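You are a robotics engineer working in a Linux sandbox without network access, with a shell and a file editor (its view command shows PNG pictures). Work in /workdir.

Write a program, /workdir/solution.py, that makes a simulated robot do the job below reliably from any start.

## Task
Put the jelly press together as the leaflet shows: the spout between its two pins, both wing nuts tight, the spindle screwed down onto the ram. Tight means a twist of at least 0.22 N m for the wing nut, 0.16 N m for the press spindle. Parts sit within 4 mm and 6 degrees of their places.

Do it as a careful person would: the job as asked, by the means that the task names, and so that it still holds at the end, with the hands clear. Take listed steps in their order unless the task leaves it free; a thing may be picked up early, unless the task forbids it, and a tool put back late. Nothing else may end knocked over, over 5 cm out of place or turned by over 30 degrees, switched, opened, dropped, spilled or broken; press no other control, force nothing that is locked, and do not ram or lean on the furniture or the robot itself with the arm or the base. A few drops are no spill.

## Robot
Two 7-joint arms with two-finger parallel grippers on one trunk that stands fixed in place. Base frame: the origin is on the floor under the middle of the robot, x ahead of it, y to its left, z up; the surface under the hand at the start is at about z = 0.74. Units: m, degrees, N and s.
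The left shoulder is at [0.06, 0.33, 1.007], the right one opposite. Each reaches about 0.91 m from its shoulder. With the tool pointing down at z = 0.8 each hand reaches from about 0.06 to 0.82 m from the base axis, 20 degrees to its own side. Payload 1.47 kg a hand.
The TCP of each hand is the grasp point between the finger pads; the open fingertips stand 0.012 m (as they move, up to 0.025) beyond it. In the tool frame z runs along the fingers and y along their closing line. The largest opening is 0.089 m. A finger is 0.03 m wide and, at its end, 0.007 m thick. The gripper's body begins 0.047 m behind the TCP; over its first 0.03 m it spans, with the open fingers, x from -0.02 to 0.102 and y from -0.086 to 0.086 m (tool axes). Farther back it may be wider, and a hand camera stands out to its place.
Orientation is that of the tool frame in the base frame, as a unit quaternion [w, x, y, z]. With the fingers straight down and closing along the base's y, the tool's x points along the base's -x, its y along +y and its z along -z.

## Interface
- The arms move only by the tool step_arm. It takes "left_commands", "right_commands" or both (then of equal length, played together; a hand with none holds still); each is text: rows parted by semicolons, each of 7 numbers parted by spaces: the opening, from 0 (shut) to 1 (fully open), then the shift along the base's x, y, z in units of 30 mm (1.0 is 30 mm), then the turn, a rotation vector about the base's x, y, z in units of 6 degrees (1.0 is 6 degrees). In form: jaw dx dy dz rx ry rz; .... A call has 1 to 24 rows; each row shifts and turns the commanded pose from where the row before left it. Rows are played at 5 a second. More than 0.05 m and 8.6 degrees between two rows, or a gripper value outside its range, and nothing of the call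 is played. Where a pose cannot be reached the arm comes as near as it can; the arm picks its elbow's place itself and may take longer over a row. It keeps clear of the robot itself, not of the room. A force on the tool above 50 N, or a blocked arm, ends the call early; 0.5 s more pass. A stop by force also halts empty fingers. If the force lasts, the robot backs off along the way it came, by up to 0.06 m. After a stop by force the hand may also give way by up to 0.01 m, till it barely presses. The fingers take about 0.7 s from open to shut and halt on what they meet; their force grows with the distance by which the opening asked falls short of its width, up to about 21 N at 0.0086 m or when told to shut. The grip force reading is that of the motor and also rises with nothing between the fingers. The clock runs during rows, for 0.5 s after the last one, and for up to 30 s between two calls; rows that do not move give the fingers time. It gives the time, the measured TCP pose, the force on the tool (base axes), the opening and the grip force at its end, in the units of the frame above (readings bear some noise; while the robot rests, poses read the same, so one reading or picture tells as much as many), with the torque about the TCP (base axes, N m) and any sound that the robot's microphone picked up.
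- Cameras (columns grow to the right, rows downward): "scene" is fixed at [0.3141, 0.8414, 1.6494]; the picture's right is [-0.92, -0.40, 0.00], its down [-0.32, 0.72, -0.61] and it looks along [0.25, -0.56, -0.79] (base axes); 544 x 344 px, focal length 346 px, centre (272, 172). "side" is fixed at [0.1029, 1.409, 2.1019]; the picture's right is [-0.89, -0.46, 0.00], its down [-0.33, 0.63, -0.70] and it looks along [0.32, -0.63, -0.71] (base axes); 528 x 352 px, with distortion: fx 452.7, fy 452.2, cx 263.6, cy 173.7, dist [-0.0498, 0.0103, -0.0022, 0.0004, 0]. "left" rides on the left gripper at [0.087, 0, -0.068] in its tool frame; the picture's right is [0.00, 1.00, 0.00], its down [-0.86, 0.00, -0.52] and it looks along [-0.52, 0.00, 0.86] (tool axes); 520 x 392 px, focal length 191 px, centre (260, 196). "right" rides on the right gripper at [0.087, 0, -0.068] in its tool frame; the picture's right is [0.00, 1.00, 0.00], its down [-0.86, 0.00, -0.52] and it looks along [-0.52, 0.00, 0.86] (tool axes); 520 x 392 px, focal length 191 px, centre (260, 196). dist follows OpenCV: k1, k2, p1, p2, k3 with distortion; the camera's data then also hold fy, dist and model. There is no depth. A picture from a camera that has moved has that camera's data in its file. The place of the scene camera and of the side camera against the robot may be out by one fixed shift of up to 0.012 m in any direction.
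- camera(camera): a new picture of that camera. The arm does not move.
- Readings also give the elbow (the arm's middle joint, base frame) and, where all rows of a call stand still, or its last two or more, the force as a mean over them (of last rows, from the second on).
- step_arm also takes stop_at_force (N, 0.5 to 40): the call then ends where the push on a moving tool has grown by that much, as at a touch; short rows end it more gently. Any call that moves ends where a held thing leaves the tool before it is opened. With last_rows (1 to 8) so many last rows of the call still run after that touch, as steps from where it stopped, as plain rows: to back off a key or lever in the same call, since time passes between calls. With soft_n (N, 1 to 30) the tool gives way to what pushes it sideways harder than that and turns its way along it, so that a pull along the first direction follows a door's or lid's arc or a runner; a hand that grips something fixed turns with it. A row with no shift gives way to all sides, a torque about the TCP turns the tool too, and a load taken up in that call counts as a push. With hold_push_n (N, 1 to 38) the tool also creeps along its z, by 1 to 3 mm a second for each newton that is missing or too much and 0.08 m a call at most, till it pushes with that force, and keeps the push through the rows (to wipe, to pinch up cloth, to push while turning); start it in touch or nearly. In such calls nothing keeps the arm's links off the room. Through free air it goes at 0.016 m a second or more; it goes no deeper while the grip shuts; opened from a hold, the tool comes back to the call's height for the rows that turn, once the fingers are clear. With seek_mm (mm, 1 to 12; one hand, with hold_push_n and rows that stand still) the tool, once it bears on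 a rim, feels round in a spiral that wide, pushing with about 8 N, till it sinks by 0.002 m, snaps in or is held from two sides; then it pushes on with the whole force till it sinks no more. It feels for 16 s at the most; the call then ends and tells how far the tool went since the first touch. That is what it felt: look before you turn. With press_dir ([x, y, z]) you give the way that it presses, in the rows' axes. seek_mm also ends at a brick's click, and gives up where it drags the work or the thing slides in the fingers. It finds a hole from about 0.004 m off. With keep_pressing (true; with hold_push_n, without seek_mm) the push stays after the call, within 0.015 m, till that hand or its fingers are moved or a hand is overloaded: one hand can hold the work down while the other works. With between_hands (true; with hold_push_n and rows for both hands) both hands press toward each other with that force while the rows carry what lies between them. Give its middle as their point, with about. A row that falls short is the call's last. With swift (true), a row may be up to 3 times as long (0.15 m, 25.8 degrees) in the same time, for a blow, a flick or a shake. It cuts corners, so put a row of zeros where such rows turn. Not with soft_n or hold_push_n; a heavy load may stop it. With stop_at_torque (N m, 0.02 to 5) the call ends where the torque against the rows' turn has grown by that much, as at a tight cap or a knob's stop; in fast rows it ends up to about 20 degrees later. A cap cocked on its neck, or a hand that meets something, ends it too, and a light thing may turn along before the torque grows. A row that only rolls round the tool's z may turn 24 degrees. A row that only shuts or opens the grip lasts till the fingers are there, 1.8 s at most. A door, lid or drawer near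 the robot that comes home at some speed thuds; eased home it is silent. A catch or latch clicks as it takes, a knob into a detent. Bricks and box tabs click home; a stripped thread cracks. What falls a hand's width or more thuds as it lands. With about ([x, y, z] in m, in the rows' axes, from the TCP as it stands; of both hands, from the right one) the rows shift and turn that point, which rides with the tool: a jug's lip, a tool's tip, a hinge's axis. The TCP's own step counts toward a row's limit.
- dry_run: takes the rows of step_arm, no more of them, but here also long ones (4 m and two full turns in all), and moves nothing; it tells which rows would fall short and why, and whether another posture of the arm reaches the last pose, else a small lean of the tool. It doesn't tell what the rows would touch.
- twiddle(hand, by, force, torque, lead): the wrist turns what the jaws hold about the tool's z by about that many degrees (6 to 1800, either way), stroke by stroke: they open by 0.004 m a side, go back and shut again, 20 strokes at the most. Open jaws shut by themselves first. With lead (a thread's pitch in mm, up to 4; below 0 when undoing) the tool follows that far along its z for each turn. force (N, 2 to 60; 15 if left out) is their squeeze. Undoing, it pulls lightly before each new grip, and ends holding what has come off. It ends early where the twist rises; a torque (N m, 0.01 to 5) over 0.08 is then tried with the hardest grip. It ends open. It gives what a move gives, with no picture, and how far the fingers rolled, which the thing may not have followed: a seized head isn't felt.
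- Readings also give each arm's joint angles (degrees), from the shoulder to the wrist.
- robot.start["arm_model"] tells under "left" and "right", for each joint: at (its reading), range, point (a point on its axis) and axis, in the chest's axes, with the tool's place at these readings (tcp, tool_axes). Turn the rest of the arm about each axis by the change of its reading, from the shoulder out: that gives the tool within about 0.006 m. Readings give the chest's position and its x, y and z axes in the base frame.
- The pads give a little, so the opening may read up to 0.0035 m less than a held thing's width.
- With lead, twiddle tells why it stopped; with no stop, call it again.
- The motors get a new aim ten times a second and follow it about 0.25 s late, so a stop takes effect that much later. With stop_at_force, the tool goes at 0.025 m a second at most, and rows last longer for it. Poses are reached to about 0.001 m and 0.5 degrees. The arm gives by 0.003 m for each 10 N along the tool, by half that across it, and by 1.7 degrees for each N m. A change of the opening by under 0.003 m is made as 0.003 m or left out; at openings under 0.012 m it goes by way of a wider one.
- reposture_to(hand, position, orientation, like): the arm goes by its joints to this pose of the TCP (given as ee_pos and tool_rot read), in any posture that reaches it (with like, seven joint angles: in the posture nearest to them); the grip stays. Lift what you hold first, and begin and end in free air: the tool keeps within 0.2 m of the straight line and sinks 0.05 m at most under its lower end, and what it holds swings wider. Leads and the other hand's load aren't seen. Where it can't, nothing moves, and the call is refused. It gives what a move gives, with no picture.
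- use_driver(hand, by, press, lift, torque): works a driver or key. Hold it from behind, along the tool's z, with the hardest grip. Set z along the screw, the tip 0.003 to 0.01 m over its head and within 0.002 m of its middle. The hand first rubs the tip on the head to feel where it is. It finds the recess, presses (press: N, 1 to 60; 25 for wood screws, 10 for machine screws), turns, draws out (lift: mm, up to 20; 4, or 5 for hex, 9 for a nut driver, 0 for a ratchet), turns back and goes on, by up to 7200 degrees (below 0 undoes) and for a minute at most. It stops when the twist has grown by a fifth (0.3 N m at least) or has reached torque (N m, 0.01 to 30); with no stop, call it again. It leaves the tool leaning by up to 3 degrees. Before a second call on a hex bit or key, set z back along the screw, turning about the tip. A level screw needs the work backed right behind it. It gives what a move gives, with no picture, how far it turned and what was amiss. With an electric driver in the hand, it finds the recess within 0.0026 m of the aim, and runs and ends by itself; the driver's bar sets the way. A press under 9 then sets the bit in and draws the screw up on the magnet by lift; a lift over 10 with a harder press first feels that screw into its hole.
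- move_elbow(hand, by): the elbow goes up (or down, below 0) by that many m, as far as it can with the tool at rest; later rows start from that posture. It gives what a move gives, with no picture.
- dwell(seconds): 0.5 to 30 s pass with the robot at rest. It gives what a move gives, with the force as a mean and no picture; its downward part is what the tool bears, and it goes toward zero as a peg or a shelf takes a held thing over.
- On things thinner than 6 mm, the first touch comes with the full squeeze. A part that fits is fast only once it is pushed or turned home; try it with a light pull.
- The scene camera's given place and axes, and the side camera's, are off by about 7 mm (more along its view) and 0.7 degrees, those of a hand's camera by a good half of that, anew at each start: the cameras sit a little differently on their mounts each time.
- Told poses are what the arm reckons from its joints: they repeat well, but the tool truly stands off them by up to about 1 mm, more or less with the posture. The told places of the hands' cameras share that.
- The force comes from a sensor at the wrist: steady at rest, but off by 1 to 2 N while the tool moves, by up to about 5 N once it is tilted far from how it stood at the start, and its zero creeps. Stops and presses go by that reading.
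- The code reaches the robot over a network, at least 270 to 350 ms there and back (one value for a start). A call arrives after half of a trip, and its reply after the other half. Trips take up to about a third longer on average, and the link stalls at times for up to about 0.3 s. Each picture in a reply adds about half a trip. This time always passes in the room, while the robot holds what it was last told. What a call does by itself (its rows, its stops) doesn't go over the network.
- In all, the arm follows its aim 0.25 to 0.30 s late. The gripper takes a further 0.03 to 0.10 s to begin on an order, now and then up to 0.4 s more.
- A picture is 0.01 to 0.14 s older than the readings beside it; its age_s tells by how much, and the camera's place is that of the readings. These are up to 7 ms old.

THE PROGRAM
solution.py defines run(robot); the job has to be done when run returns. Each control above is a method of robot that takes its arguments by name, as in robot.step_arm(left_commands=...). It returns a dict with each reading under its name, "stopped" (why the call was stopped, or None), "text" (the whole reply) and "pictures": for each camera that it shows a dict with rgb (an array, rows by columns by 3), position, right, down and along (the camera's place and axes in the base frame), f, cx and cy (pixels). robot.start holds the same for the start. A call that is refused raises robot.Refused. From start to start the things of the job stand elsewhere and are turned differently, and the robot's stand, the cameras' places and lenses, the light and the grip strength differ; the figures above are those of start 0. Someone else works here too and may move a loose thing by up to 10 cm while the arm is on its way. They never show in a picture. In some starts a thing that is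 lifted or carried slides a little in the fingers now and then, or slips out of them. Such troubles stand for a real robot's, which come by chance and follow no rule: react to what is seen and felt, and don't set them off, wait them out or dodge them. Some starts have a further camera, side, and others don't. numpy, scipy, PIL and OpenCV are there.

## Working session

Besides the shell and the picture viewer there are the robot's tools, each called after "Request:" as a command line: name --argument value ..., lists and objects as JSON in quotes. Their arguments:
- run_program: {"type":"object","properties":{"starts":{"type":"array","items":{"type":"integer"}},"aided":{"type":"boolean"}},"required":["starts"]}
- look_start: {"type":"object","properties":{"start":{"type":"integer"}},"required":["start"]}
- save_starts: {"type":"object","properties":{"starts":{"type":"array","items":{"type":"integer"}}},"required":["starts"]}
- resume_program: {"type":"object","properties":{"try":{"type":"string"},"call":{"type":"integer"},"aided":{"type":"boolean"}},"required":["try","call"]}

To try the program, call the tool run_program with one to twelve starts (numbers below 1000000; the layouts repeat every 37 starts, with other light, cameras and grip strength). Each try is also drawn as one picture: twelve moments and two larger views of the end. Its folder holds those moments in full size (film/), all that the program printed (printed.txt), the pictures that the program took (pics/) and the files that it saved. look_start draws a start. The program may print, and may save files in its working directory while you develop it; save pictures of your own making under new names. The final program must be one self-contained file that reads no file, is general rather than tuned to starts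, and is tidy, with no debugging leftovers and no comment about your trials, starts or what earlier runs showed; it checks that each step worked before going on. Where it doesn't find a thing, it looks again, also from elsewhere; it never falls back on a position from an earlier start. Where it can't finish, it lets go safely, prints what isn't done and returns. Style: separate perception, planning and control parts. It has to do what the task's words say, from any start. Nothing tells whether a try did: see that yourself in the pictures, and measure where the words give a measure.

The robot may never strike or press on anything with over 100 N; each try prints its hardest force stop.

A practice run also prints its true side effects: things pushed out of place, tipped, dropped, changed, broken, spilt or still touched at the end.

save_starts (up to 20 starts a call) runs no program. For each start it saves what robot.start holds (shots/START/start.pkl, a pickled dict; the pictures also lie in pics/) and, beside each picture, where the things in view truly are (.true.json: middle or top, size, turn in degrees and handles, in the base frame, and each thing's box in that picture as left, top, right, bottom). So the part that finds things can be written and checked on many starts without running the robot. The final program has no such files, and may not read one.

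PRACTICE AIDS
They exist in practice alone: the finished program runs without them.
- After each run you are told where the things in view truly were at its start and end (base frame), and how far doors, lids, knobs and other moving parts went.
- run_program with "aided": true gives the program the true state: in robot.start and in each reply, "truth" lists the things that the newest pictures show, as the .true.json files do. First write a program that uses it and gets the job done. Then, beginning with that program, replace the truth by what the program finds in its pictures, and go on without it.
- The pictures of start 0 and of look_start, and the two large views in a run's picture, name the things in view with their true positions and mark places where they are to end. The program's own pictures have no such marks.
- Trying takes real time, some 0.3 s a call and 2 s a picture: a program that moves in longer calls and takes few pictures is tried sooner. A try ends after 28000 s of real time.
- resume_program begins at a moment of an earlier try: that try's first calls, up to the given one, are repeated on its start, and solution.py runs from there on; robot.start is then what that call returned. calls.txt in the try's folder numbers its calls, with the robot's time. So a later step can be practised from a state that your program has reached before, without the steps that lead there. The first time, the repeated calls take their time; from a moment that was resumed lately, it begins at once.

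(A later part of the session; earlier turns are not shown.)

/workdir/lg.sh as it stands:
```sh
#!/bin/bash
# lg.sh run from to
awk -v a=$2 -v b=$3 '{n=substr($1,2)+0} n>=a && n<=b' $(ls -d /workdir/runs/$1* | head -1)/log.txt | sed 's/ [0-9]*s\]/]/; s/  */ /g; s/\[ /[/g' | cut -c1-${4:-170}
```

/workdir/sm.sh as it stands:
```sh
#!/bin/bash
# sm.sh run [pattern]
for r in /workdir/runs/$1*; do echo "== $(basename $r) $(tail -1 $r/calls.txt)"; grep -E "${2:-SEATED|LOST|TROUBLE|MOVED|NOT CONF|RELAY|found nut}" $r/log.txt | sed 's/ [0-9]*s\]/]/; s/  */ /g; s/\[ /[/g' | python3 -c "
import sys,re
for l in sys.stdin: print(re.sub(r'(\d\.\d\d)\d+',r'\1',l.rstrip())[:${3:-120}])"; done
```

View /workdir/v/a.png

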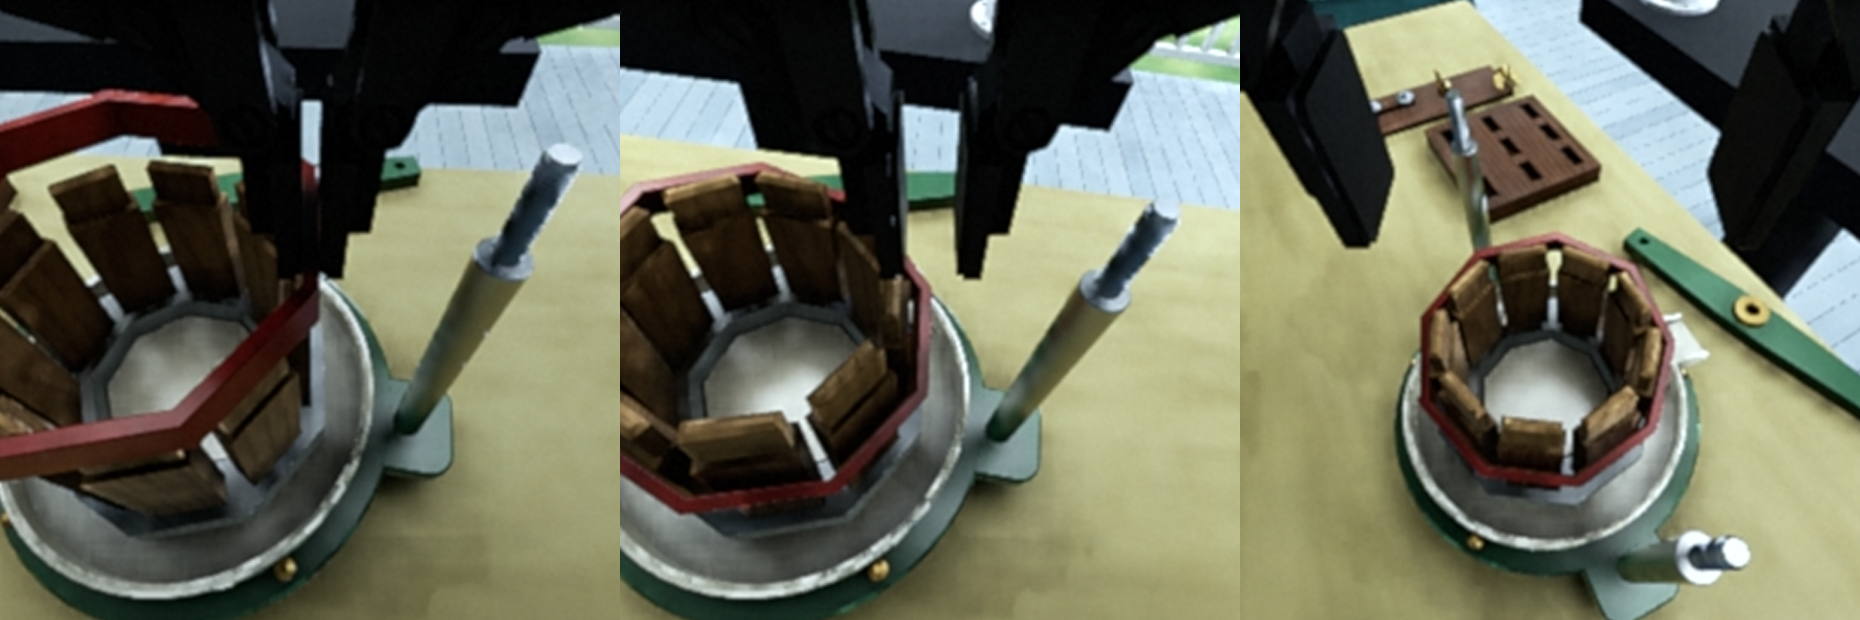

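```bash
cd /workdir; for s in 357 351 344 336 337 338 342 354; do ./sm.sh 040_start$s "TAKE .* nut|LOST.*nut|found nut|TIGHT nut" 118 | head -22; done | grep -v "^== .*\(336\|338\|342\)"
```

```text
== 040_start357 927 2509.2 s step_arm
[511] found nut [((0.71), ([0.40, -0.14, 0.75]), 101), ((0.65), ([0.33, -0.14, 0.74]), 100)]
[515] TAKE left nut [0.40 -0.14 0.75] tilt 101 lean 35 width 0.04 opening 0.06
[557] found nut [((0.68), ([0.60, -0.00, 0.75]), 0)]
[560] TAKE left nut [0.60 -0.00 0.75] tilt 0 lean 0 width 0.00 opening 0.02
[666] TIGHT nut True -0.22
[667] TAKE right nut [0.33 -0.14 0.74] tilt 100 lean 35 width 0.04 opening 0.06
[676] LOST the nut was not gripped well
[687] found nut [((0.63), ([0.34, -0.12, 0.74]), 99)]
[689] TAKE right nut [0.34 -0.12 0.74] tilt 99 lean 36 width 0.04 opening 0.06
[699] LOST the nut was not gripped well
[714] found nut [((0.26), ([0.38, -0.05, 0.77]), 76), ((0.2), ([0.44, -0.05, 0.76]), 105)]
[730] found nut [((0.21), ([0.56, -0.14 , 0.75]), 105), ((0.11), ([0.33, -0.12, 0.75]), 46)]
[739] found nut [((0.0), ([0.34, -0.12, 0.74]), 99)]
[748] found nut [((0.33), ([0.48, -0.00, 0.76]), 75), ((0.28), ([0.48, 0.03, 0.76]), 108)]
[759] found nut [((0.32), ([0.43, 0.00, 0.76]), 135), ((0.24), ([0.38, -0.04 , 0.76]), 44)]
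[817] found nut [((0.45), ([0.53 , 0.16, 0.78]), 0), ((0.34), ([0.46, 0.22, 0.78]), 60)]
[817] LOST there is no way to move the nut
[827] found nut [((0.43), ([0.54, 0.16, 0.79]), 145), ((0.07), ([0.66, 0.22, 0.74]), 101)]
[827] LOST there is no way to move the nut
[837] found nut [((0.49), ([0.60, 0.17, 0.78]), 149), ((0.44), ([0.64, 0.20, 0.79]), 57)]
[837] LOST there is no way to move the nut
== 040_start351 1057 2464.6 s step_arm
[647] found nut [((0.62), ([0.39, -0.21, 0.74]), 98), ((0.55), ([0.44, -0.21, 0.75]), 104)]
[647] TAKE right nut [0.39 -0.21 0.74] tilt 98 lean 35 width 0.04 opening 0.05
[682] found nut [((0.68), ([0.63, -0.01, 0.75]), 0)]
[682] TAKE left nut [0.63 -0.01 0.75] tilt 0 lean 0 width 0.00 opening 0.02
[784] TIGHT nut True -0.15
[786] TAKE right nut [0.44 -0.21 0.75] tilt 104 lean 37 width 0.04 opening 0.06
[795] LOST the nut was not gripped well
[804] found nut [((0.47), ([0.43, -0.20, 0.75]), 90)]
[806] TAKE left nut [0.43 -0.20 0.75] tilt 90 lean 28 width 0.04 opening 0.06
[816] LOST the nut was not gripped well
[833] found nut [((0.51), ([0.43, -0.20, 0.75]), 101)]
[837] TAKE left nut [0.43 -0.20 0.75] tilt 101 lean 45 width 0.04 opening 0.06
[875] found nut [((0.52), ([0.64, -0.02 , 0.75]), 0)]
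[879] TAKE left nut [0.64 -0.02 0.75] tilt 0 lean 0 width 0.00 opening 0.02
[981] TIGHT nut True -0.15
== 040_start344 989 2405.5 s step_arm
[585] found nut [((0.47), ([0.33 , -0.11, 0.75]), 129), ((0.46), ([0.27, -0.11, 0.74]), 98)]
[585] TAKE right nut [0.27 -0.11 0.74] tilt 98 lean 35 width 0.04 opening 0.06
[622] found nut [((0.53), ([0.36, -0.23, 0.75]), 0)]
[626] TAKE left nut [0.36 -0.23 0.75] tilt 0 lean 0 width 0.00 opening 0.02
[735] TIGHT nut True -0.15
[736] TAKE right nut [0.32 -0.11 0.75] tilt 128 lean 23 width 0.04 opening 0.06
[770] found nut [((0.5), ([0.36 , -0.23, 0.74]), 99)]
[770] TAKE right nut [0.36 -0.23 0.74] tilt 99 lean 35 width 0.04 opening 0.06
[805] found nut [((0.54), ([0.35, -0.23, 0.75]), 0)]
[807] TAKE left nut [0.35 -0.23 0.75] tilt 0 lean 0 width 0.00 opening 0.02
[914] TIGHT nut True -0.15
== 040_start337 974 2246.8 s reposture_to
[641] found nut [((0.38), ([0.44, -0.25, 0.75]), 0), ((0.36), ([0.38, -0.24, 0.75]), 99), ((0.21), ([0.48, -0.15, 0.77
[644] TAKE left nut [0.44 -0.25 0.75] tilt 0 lean 0 width 0.00 opening 0.02
[749] TIGHT nut True -0.16
[750] TAKE right nut [0.38 -0.24 0.75] tilt 99 lean 20 width 0.04 opening 0.06
[780] found nut [((0.42), ([0.61 , -0.07, 0.75]), 0), ((0.26), ([0.51 , -0.11, 0.75]), 148)]
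[784] TAKE left nut [0.61 -0.07 0.75] tilt 0 lean 0 width 0.00 opening 0.02
[890] TIGHT nut True -0.30
== 040_start354 881 2080.8 s step_arm
[560] found nut [((0.72), ([0.40, -0.23, 0.75]), 0), ((0.68), ([0.45, -0.21, 0.75]), 101)]
[562] TAKE left nut [0.40 -0.23 0.75] tilt 0 lean 10 width 0.00 opening 0.02
[667] TIGHT nut True -0.17
[668] TAKE right nut [0.45 -0.21 0.75] tilt 101 lean 46 width 0.04 opening 0.05
[702] found nut [((0.71), ([0.62, -0.07 , 0.75]), 0)]
[702] TAKE left nut [0.62 -0.07 0.75] tilt 0 lean 0 width 0.00 opening 0.02
[805] TIGHT nut True -0.16
```

```bash
cd /workdir; export OMP_NUM_THREADS=1; F="s/{'stop_at_force': \([0-9]*\)}/s\1/; s/stopped in row \([0-9]*\).*/STOP\1/"; ./lg.sh 040_start357 670 676 150 | sed "$F"; ./lg.sh 040_start357 692 699 150 | sed "$F";  ./lg.sh 040_start351 790 795 150 | sed "$F"; ./lg.sh 040_start351 811 816 150 | sed "$F"; ls runs/040_start357/v_6[6-9]*.pkl | tr '\n' ' '
```

```text
[670] . r 18x[0.8 0.5 -285. 0. -0. 0. ] p [337.9 -148.3 795.6] F [0.5, -0.6, 0.3] T [0.04, 0.04, 0.03] w66.6 g0 
[671] confirm nut 0.580 [0.168 0.31 0. ] 0.590 [0.212 0.393 0. ] [-0. -0. 1.242]
[672] . r 3x[0.7 0.2 -4.6 0.1 -0. 0.2] p [338.5 -147.5 791.1] F [0.5, -0.4, 0.1] T [0.04, 0.04, 0.03] w66.6 g0 
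[673] . r 6x[0.1 -0.6 -17.5 0.1 -0.1 0.2] s6 p [338.7 -148.3 772.6] F [0.4, -0.5, 0.3] T [0.04, 0.02, 0.02] w66.6 g0 
[674] . r 3x[0. 0. 0. 0. 0. 0.] p [339.8 -149.1 774.6] F [0.0, -0.9, 6.2] T [0.12, 0.05, 0.05] w13.9 g29 
[675] . r 3x[0. 0. 0. 0. 0. 0.] p [339.2 -149.3 774.9] F [0.4, -0.4, 0.2] T [0.03, 0.03, 0.03] w67.3 g0 
[676] . r 5x[0. 0. 21.3 0. 0. 0. ] p [338.5 -148.6 793.8] F [0.3, -0.6, 0.1] T [0.06, 0.02, 0.02] w67.3 g0 
[676] LOST the nut was not gripped well
[676] CHECKPOINT ['nut']
[692] confirm nut 0.410 [0.079 0.083 0. ] 0.610 [1.107 0.995 0. ] [-0. 0. -1.324]
[693] . r 17x[0.9 0.8 -261.2 -0.1 0.1 -1.2] p [351.2 -134.8 798.2] F [0.3, -0.4, 0.5] T [0.0, -0.01, 0.01] w66.6 g0 
[694] confirm nut 0.420 [-0.289 -0.251 0. ] 0.510 [-0.875 -0.834 0. ] [-0. -0. 2.206]
[695] . r 3x[-0. -0.6 -3. 0.1 0. 2.2] p [351.6 -134.6 795. ] F [0.5, -0.4, 0.4] T [0.01, 0.02, 0.02] w66.6 g0 
[696] . r 7x[-0.4 -0.8 -24.9 0. 0. -0.2] s6 p [351. -136. 770.3] F [0.4, -0.4, 0.4] T [0.02, 0.01, 0.01] w66.6 g0 
[697] . r 3x[0. 0. 0. 0. 0. 0.] p [351.1 -136.1 770.1] F [0.5, -0.4, 0.3] T [0.02, 0.02, 0.03] w0.0 g22 
[698] . r 3x[0. 0. 0. 0. 0. 0.] p [350.6 -136. 770.2] F [0.5, -0.2, 0.4] T [0.0, 0.03, 0.03] w66.6 g0 
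[699] . r 6x[0. 0. 29.1 0. 0. 0. ] p [350.8 -136.1 799.7] F [0.5, -0.3, 0.1] T [0.03, 0.04, 0.03] w66.6 g0 
[699] LOST the nut was not gripped well
[699] CHECKPOINT ['nut']
[790] confirm nut 0.370 [0.238 -0.061 0. ] 0.470 [1.095 0.392 0. ] [0. -0. -3.934]
[791] . r 3x[0.7 -0.7 -4.7 0.2 -0.4 -3.9] p [459.1 -215.1 808.7] F [-3.1, -1.7, 1.0] T [0.21, -0.49, -0.15] w66.5 g0 
[792] . r 9x[0.3 0.6 -32.3 0.1 0.3 -0.1] s6 p [459. -214.8 776.5] F [-3.1, -1.5, 0.9] T [0.19, -0.48, -0.14] w66.5 g0 
[793] . r 3x[0. 0. 0. 0. 0. 0.] p [459.4 -215.1 776.8] F [-3.4, -2.3, 1.6] T [0.19, -0.43, -0.16] w14.9 g28 STOP3
[794] . r 3x[0. 0. 0. 0. 0. 0.] p [459.4 -215. 776.9] F [-3.0, -1.5, 0.8] T [0.19, -0.46, -0.15] w66.0 g0 
[795] . r 7x[0. 0. 36.2 0. 0. 0. ] p [459.4 -214.8 812.8] F [-3.1, -1.6, 0.7] T [0.21, -0.46, -0.16] w66.0 g0 
[795] LOST the nut was not gripped well
[795] CHECKPOINT ['nut']
[811] confirm nut 0.410 [-0.127 -0.167 0. ] 0.490 [-0.697 -2.118 0. ] [0. 0. 5.211]
[812] . l 4x[-0.5 -3.4 -3.5 0.1 -0. 5.3] p [425. -207.4 806.9] F [-0.4, 0.2, -1.4] T [-0.14, -0.1, -0.01] w66.5 g0 
[813] . l 9x[-0.5 0.8 -30.8 0.2 -0.1 0.1] s6 p [424.6 -206.5 776. ] F [-0.4, 0.3, -1.1] T [-0.13, -0.12, -0.01] w66.5 g0 
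[814] . l 3x[0. 0. 0. 0. 0. 0.] p [423.2 -207.3 778. ] F [-1.9, -1.8, 1.5] T [-0.2, -0.13, -0.04] w20.4 g27 
[815] . l 3x[0. 0. 0. 0. 0. 0.] p [424. -205.6 775.7] F [-0.4, 0.1, -1.1] T [-0.13, -0.08, -0.02] w67.2 g0 
[816] . l 7x[0. 0. 33.9 0. 0. 0. ] p [424.5 -206.4 810. ] F [-0.2, 0.0, -1.6] T [-0.12, -0.11, -0.02] w67.2 g0 
[816] LOST the nut was not gripped well
[816] CHECKPOINT ['nut']
runs/040_start357/v_669.pkl runs/040_start357/v_671.pkl runs/040_start357/v_678.pkl runs/040_start357/v_68.pkl runs/040_start357/v_683.pkl runs/040_start357/v_685.pkl runs/040_start357/v_687.pkl runs/040_start357/v_692.pkl runs/040_start357/v_694.pkl 
```

```bash
cd /workdir; for r in runs/03[6-9]* runs/04*; do grep -H "LOST" $r/log.txt; done | sed 's/.*LOST //; s/(stopped.*//' | sort | uniq -c | sort -rn; for r in runs/03[6-9]* runs/04*; do grep -H "slipped" $r/log.txt | grep -v 338 | cut -c6-90; done;  for r in runs/03[8-9]* runs/04*; do grep -H "MOVED" $r/log.txt | grep -v "pan\|338" | sed 's/  */ /g' | cut -c6-110; done | head -40
```

```text
     21 the nut was not gripped well
     14 there is no way to move the washer
     14 there is no way to move the ram
     14 a move of the left arm was refused: the rows must be a list of 1 to 24 entries
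     13 there is no way to move the nut
     11 the spindle was not gripped well
      9 the pan was not gripped well
      7 the stave is not where it was
      6 the stave does not look seated
      6 the pan slipped out of the fingers
      6 the left arm did not arrive (fell short)
      5 the washer was not gripped well
      5 the nut slipped out of the fingers
      4 the stave slipped out of the fingers
      4 the ring is not where it was
      3 the pan is not where it was
      2 the yoke does not go in
      2 the stave was not gripped well
      2 the spindle does not go in
      2 the hoop does not look seated
      2 something is in the way of the stave
      1 there is no way to move the stave
      1 the yoke is not where it was
      1 the washer slipped out of the fingers
      1 the washer is not where it was
      1 the washer does not look seated
      1 the washer does not go in
      1 the spindle slipped out of the fingers
      1 the ram was not gripped well
      1 the left arm did not arrive 
036_start229/log.txt:[275 81s] LOST the stave slipped out of the fingers
036_start229/log.txt:[297 84s] LOST the stave slipped out of the fingers
036_start229/log.txt:[489 101s] LOST the washer slipped out of the fingers
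038_start270/log.txt:[348 82s] LOST the stave slipped out of the fingers
038_start270/log.txt:[595 109s] LOST the nut slipped out of the fingers
038_start270/log.txt:[772 120s] LOST the nut slipped out of the fingers
038_start270/log.txt:[796 123s] LOST the nut slipped out of the fingers
038_start276/log.txt:[910 118s] LOST the spindle slipped out of the fingers
038_start282/log.txt:[365 87s] LOST the stave slipped out of the fingers
039_start307/log.txt:[957 208s] LOST the nut slipped out of the fingers
039_start307/log.txt:[1081 245s] LOST the nut slipped out of the fingers
038_start259/log.txt:[95 77s] inhand stave 0.340 0.420 [-0. -0. -2.] [ 0. -0. 0.] MOVED
038_start259/log.txt:[100 78s] inhand stave 0.470 0.540 [ 0. -0. 3.9] [-0. 0. 0.] MOVED
038_start259/log.txt:[103 78s] inhand stave 0.380 0.490 [-0. -0. 2.8] [-0. 0. -0.] MOVED
038_start259/log.txt:[270 97s] inhand stave 0.490 0.750 [-0.8 0. 2.2] [ 0. -0. -0.] MOVED
038_start261/log.txt:[296 94s] inhand stave 0.550 0.600 [ 0. -0. -1.5] [ 0. -0. -0.] MOVED
038_start261/log.txt:[437 106s] inhand washer 0.130 0.730 [-0. -0. -1.7] [-0. 0. -0.] MOVED
038_start261/log.txt:[861 138s] inhand spindle 0.420 0.510 [ 1.4 -0. -1.8] [-0. -0. -0.] MOVED
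038_start261/log.txt:[879 139s] inhand spindle 0.490 0.540 [ 1.2 -0. -1.4] [-0. -0. 0.] MOVED
038_start265/log.txt:[95 87s] inhand stave 0.430 0.510 [-0. -0. -2.4] [-0. -0. -0.] MOVED
038_start270/log.txt:[89 59s] inhand ring 0.250 0.740 [-0. 0.3 6. ] [-2.7 -0.1 -0.1] MOVED
038_start270/log.txt:[258 76s] inhand stave 0.650 0.710 [-0. -0. 2.6] [ 0. -0. -0.] MOVED
038_start270/log.txt:[299 79s] inhand stave 0.400 0.460 [-0. -0. -1.6] [-0. -0. -0.] MOVED
038_start270/log.txt:[417 90s] inhand ram 0.310 0.420 [-2.2 -0.4 14.5] [0. 0.1 0.4] MOVED
038_start270/log.txt:[419 90s] inhand ram 0.530 0.680 [-0.6 0.2 5. ] [ 0. -0. -0.3] MOVED
038_start270/log.txt:[631 113s] inhand nut 0.650 0.740 [-0. -0. 2.1] [-0. -0. -0.] MOVED
038_start270/log.txt:[973 133s] inhand spindle 0.320 0.560 [-0. -0. 2.2] [ 0. 0. -0.] MOVED
038_start276/log.txt:[404 91s] inhand stave 0.450 0.560 [-0. 0. 1.8] [ 0. -0. 0.] MOVED
038_start276/log.txt:[536 103s] inhand washer 0.380 0.530 [-0.9 0. 2.5] [-0. 0. -0.] MOVED
038_start276/log.txt:[642 109s] inhand nut 0.460 0.530 [-1.4 0. 3.9] [-0. 0. 0.] MOVED
038_start276/log.txt:[898 116s] inhand spindle 0.180 0.310 [-5.2 -0. 7.9] [-0. 0.9 -0. ] MOVED
038_start282/log.txt:[75 57s] inhand ring 0.230 0.690 [-0. 0.3 4.2] [-2. 0. -0.1] MOVED
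038_start282/log.txt:[95 61s] inhand stave 0.420 0.640 [-0. -0. 4.3] [ 0. -0. -0.] MOVED
038_start282/log.txt:[216 71s] inhand stave 0.430 0.580 [-3.1 0. 4.5] [-0. -0. 0.] MOVED
038_start282/log.txt:[314 79s] inhand stave 0.460 0.560 [-0. -0. -2.4] [-0. -0. -0.] MOVED
038_start282/log.txt:[608 111s] inhand nut 0.440 0.500 [-1.3 -0. 7. ] [-0. -0. 0.] MOVED
038_start282/log.txt:[741 114s] inhand nut 0.490 0.570 [-0.1 -0. 10.1] [-0. -0. -0.] MOVED
038_start282/log.txt:[744 114s] inhand nut 0.330 0.470 [-0. 0. 5.7] [-0. 0. 0.] MOVED
038_start282/log.txt:[750 114s] inhand nut 0.150 0.330 [-0. 0. 5.3] [-0. -0. 0.] MOVED
038_start291/log.txt:[265 77s] inhand stave 0.290 0.500 [-1. 0. 1.5] [ 0. 0. -0.] MOVED
038_start291/log.txt:[270 77s] inhand stave 0.370 0.450 [-1.2 -0. -1.6] [-0. -0. -0.] MOVED
038_start295/log.txt:[384 103s] inhand stave 0.590 0.660 [-0.9 -0. 0.7] [-0. -0.5 0. ] MOVED
039_start296/log.txt:[103 59s] inhand stave 0.430 0.480 [ 0. 0. -1.9] [-0. 0. 0.] MOVED
039_start296/log.txt:[106 59s] inhand stave 0.510 0.610 [-0. -0. 3.4] [-0. 0. 0.] MOVED
039_start296/log.txt:[109 60s] inhand stave 0.410 0.570 [-0. 0. -1.6] [ 0. -0. -0.] MOVED
039_start296/log.txt:[264 75s] inhand stave 0.640 0.750 [ 0.7 0. -1.8] [-0. -0. -0.] MOVED
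039_start296/log.txt:[429 88s] inhand yoke 0.740 0.870 [ 1.1 -0.1 -1.8] [-0. 0.2 -0.2] MOVED
039_start296/log.txt:[453 92s] inhand washer 0.350 0.760 [-0. -0. -1.6] [0. 0. 0.] MOVED
039_start296/log.txt:[478 93s] inhand washer 0.490 0.580 [ 0.6 -0. -1.5] [-0. 0. 0.] MOVED
039_start296/log.txt:[505 98s] inhand washer 0.610 0.660 [-2.1 0. 1.5] [ 0. -0. -0.] MOVED
039_start296/log.txt:[683 114s] inhand nut 0.530 0.600 [ 0. -0. -1.6] [0. 0. 0.] MOVED
```

```bash
cd /workdir; sed -n 110,345p src/c_fit.py
```

```text
        depth = np.maximum(local[..., 2], 1e-3)
        return self.centre + self.focal * local[..., :2] / depth[..., None], depth

    def slopes(self, points):
        """How the pixel places of points change as these move: one 2 x 3 matrix for each."""
        pixels, depth = self.project(points)
        axes = self.pose[:3, :3].T
        return ((self.focal * axes[:2] - (pixels - self.centre)[..., None] * axes[2])
                / depth[:, None, None])

    def at_height(self, pixels, z):
        """Where the rays through pixels meet a level plane."""
        flat = (np.asarray(pixels, float) - self.centre) / self.focal
        rays = np.concatenate([flat, np.ones_like(flat[..., :1])], -1) @ self.pose[:3, :3].T
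        return self.eye + rays * ((z - self.eye[2]) / np.minimum(rays[..., 2], -1e-3))[..., None]

    def sample(self, image, pixels, how=cv2.INTER_LINEAR):
        grid = np.asarray(pixels, np.float32)
        flat = grid.reshape(-1, 2)
        padded = np.zeros((-(-len(flat) // 512) * 512 + 512, 2), np.float32)
        padded[:len(flat)] = flat
        values = cv2.remap(image, padded.reshape(-1, 512, 2), None, how,
                           borderMode=cv2.BORDER_REPLICATE)
        return values.reshape(-1, *image.shape[2:])[:len(flat)].reshape(
            grid.shape[:-1] + image.shape[2:])

    def silhouette(self, solids, pose):
        mask = np.zeros(self.rgb.shape[:2], np.uint8)
        pixels, depth = self.project(carry(pose, np.vstack(solids)))
        pixels = np.c_[(pixels * 8).round(), depth > 0.01].astype(np.int32)
        for corners in np.split(pixels, np.cumsum([len(s) for s in solids[:-1]])):
            corners = corners[corners[:, 2] > 0, :2]
            if len(corners) > 2:
                cv2.fillConvexPoly(mask, cv2.convexHull(corners), 1, shift=3)
        return mask

    def covered(self, things, margin=1):
        """The pixels that things cover, with a margin in pixels."""
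        mask = np.zeros(self.rgb.shape[:2], np.uint8)
        for thing in things:
            mask |= self.silhouette(thing.shape.solids, thing.pose)
        return cv2.dilate(mask, np.ones((2 * margin + 1,) * 2, np.uint8))

    @property
    def hand(self):
        """The pixels that the camera's own gripper covers."""
        shape = gripper(self.opening)
        if shape not in self.lens.hands:
            mask = self.silhouette(shape.solids[:9], self.tool)
            self.lens.hands[shape] = cv2.dilate(mask, np.ones((9, 9), np.uint8))
        return self.lens.hands[shape]

    def tones(self):
        """Each pixel's brightness, redness and yellowness, as logarithms, against the table's."""
        red, green, blue = np.log(cv2.GaussianBlur(self.rgb, (3, 3), 0.6) + 0.03).transpose(2, 0, 1)
        tones = np.dstack([(red + green + blue) / 3, red - green, green - blue])
        some = tones[::3, ::3][self.hand[::3, ::3] == 0]
        table = np.array([-0.5, 0.09, 0.41])
        for spread in ((0.6, 0.13, 0.17), (0.5, 0.07, 0.1), (0.5, 0.05, 0.08)):
            alike = some[norm((some - table) / spread) < 1]
            if len(alike) > 100:
                table = np.median(alike, 0)
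        return (tones - table).astype(np.float32)

    @cached_property
    def paints(self):
        """For each paint, how likely each pixel is to show it; a speck is unlike its surround."""
        light, red, yellow = self.tones().transpose(2, 0, 1)
        noise = 1 + 0.5 * np.minimum(light, 0) ** 2
        odds = {}
        for name, (mean, spread, *lines) in PALETTE.items():
            square = ((light - mean) / spread) ** 2
            for tone, (at, slope, width) in zip((red, yellow), (lines[:3], lines[3:])):
                square += ((tone - at - slope * light) / (width * noise)) ** 2
            odds[name] = (1 + square / 8) ** -5.5 / (spread * lines[2] * lines[5] * noise ** 2)
        total = sum(odds.values()) + 2
        paints = {name: value / total for name, value in odds.items()}
        surround = cv2.medianBlur((self.rgb * 255).astype(np.uint8), 41) / np.float32(255)
        contrast = np.log((cv2.GaussianBlur(self.rgb, (3, 3), 0.6) + 0.1) / (surround + 0.1))
        paints["speck"] = 1 - np.exp(-np.sum(contrast ** 2, -1) / np.float32(0.12))
        return {name: (255 * share).astype(np.uint8) for name, share in paints.items()}

    def paint(self, names, pixels=None):
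        """How likely some pixels, or all, are to show any of the named paints."""
        return sum(self.paints[name] if pixels is None else self.sample(self.paints[name], pixels)
                   for name in names) / np.float32(255)

    def imagined(self, tool):
        """The same camera at another pose of the tool, to tell what it would show."""
        other = copy.copy(self)
        other.told = tool @ CAMERA_ON_TOOL
        return other

    def shows(self, points, others=()):
        """Which points lie in the picture, clear of the gripper and of other things."""
        pixels, depth = self.project(points)
        limit = np.array(self.rgb.shape[1::-1]) - 5
        seen = (depth > 0.03) & np.all((pixels > 4) & (pixels < limit), -1)
        seen &= self.sample(self.hand, pixels, cv2.INTER_NEAREST) == 0
        for other in others:
            seen[seen] = other.entry(self.eye, points[seen]) == 1
        return seen


def visible_edges(view, thing, others):
    """Indices of the thing's edge points that should show in the view."""
    index = thing.shape.outline(carry(inverse(thing.pose), view.eye))
    points = carry(thing.pose, thing.shape.edges.points[index])
    return index[view.shows(points, [o for o in others if o is not thing])]


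def edge_normals(view, thing, index):
    """Edge points in the room, their pixel places, picture normals and the normals' slopes."""
    points = carry(thing.pose, thing.shape.edges.points[index])
    slopes = view.slopes(points)
    tangent = np.einsum("nij,nj->ni", slopes, thing.shape.edges.along[index] @ thing.pose[:3, :3].T)
    normal = unit(tangent[:, ::-1] * (1, -1))
    return points, view.project(points)[0], normal, np.einsum("ni,nij->nj", normal, slopes)


def find_edges(view, pixels, normal, reach):
    """Offset and contrast of the likeliest picture edge across each expected one."""
    steps = np.arange(-np.ceil(2 * reach) - 2, np.ceil(2 * reach) + 2.1, 0.5)
    line = pixels[:, None] + steps[:, None] * normal[:, None]
    side = (normal[:, ::-1] * (1, -1))[:, None]
    colours = sum(view.sample(view.rgb, line + k * side, cv2.INTER_CUBIC) for k in (-1, 0, 1)) / 3
    light = 0.15 + (colours[:, 3:] + colours[:, :-3]).mean(-1) / 2
    contrast = norm(colours[:, 3:] - colours[:, :-3])
    steps = steps[:-3] + 0.75
    before, here, after = contrast[:, :-2], contrast[:, 1:-1], contrast[:, 2:]
    relative = here / light[:, 1:-1]
    merit = np.where((here >= before) & (here > after),
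                     relative / (relative + 0.4) * np.exp(-0.5 * (steps[1:-1] / reach) ** 2), 0)
    best = np.arange(len(pixels)), merit.argmax(1)
    bend = np.minimum((before - 2 * here + after)[best], -1e-6)
    offset = steps[1:-1][best[1]] + np.clip(0.25 * (before - after)[best] / bend, -0.25, 0.25)
    return offset, np.where(merit[best] > 0, relative[best], 0)


def aim_lens(views):
    """Shift the lens of some pictures with open jaws till the fingers show where they are."""
    view, fingers = views[0], Thing("fingers", views[0].tool, open_fingertips())
    light = np.percentile([each.rgb.mean(-1) for each in views], 75, 0)
    light = np.clip(3 * light / np.median(light) - 1, 0, 1).astype(np.float32)
    edges = fingers.shape.edges
    first, second = (np.sum(normals * (origin(CAMERA_ON_TOOL) - edges.points), 1) > 0
                     for normals in (edges.first, edges.second))
    rim = np.flatnonzero((first != second) & (edges.points[:, 2] > -0.02))
    for step, count, blur in ((3, 6, 4), (1, 3, 1.5), (0.3, 3, 1), (0.1, 3, 1)):
        shifts = box(*[step * np.arange(-count, count + 1)] * 3)
        points, _, normal, _ = edge_normals(view, fingers, rim)
        pixels = view.project(points - shifts[:, None] @ view.pose[:3, :3].T)[0]
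        outer, inner = (view.sample(cv2.GaussianBlur(light, (0, 0), blur), pixels + side * normal)
                        for side in (blur, -blur))
        view.lens.error = view.lens.error @ shift(*shifts[np.abs(outer - inner).sum(1).argmax()])
    view.lens.hands.clear()


def twist_rows(slopes, points, centre):
    return np.hstack([slopes, np.cross(points - centre, slopes)])


def twisted(pose, step, centre):
    return shift(*step[:3]) @ turned_about(centre, step[3:]) @ pose


def fit(things, spreads, views, others=(), reaches=(4, 2.8, 2, 1.4, 1, 1), lenses=()):
    """Move things, and any given lenses, until their edges lie on those in the pictures.

    Each round looks for edges within one of the reaches, in pixels.
    """
    spread = block_diag(*spreads, *[MOUNT_SPREAD] * len(lenses))
    total, shown = np.zeros(len(spread)), {}
    for count, reach in enumerate(reaches):
        matrix, vector = np.zeros((len(spread),) * 2), np.zeros(len(spread))
        for (i, thing), view in itertools.product(enumerate(things), views):
            if count % 3 == 0:
                shown[i, view] = visible_edges(view, thing, {*things, *others})
            if len(shown[i, view]) < 4:
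                continue
            points, pixels, normal, slopes = edge_normals(view, thing, shown[i, view])
            offset, contrast = find_edges(view, pixels, normal, reach)
            weight = (contrast ** 2 / (contrast ** 2 + 0.05)
                      / (1 + (offset / (0.6 * reach)) ** 2) ** 2 / reach ** 2)
            rows = np.zeros((len(points), len(spread)))
            rows[:, 6 * i:6 * i + 6] = twist_rows(slopes, points, thing.middle)
            if view.lens in lenses:
                k = 6 * (len(things) + lenses.index(view.lens))
                rows[:, k:k + 6] = -twist_rows(slopes @ view.pose[:3, :3],
                                               carry(inverse(view.pose), points), 0)
            matrix += rows.T @ (rows * weight[:, None])
            vector += rows.T @ (offset * weight)
        step = np.linalg.solve(spread.T @ matrix @ spread + np.eye(len(spread)),
                               spread.T @ vector - total)
        total += step
        moves = (spread @ step).reshape(-1, 6)
        for thing, move in zip(things, moves):
            thing.pose = twisted(thing.pose, move, thing.middle)
        for lens, move in zip(lenses, moves[len(things):]):
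            lens.error = lens.error @ twisted(np.eye(4), move, np.zeros(3))


def hinge(thing, point, vector):
    """The shift and turn of a thing's middle as it turns a little about a point."""
    return np.r_[np.cross(vector, thing.middle - point), vector]


def play_in_hand(thing, tool):
    """How a held thing may be off: it slides down; a wide one also sags and skews on the pads."""
    pads, axes = carry(tool, 0.018 * Z), tool[:3, :3].T
    sag = np.cross(thing.middle - pads, -Z) * 1.5 * DEG / 0.06
    if thing.kind == "spindle":
        sag = axes[1] * 1.5 * DEG
    skew = DEG * (1.0 if thing.shape.radius > 0.06 else 0.05)
    return np.array([np.r_[Z * MM, 0, 0, 0], hinge(thing, pads, sag),
                     np.r_[axes[0] * (0.1 * MM + 0.05 * skew), 0, 0, 0],
                     np.r_[axes[1] * (0.05 * MM + 0.02 * skew), 0, 0, 0],
                     hinge(thing, pads, axes[1] * skew), hinge(thing, pads, axes[2] * skew)]).T


def edge_support(thing, views, others=()):
    """The share of the thing's expected edges that the pictures confirm, and their number."""
    marks = [np.zeros(0)]
    for view in views:
        index = visible_edges(view, thing, others)
        if len(index):
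            _, pixels, normal, _ = edge_normals(view, thing, index)
            offset, contrast = find_edges(view, pixels, normal, 1.0)
            marks.append(contrast ** 2 / (contrast ** 2 + 0.03) * np.exp(-(offset / 1.0) ** 2))
    marks = np.concatenate(marks)
    return marks.sum() / (len(marks) + 5), len(marks)


def find_disc(view, guess, radius, reach):
    """The middle of the plainest and clearest level disc within some reach of a guess."""
    offsets = reach / 20 * box(range(-20, 21), range(-20, 21), (0,)) / MM
```

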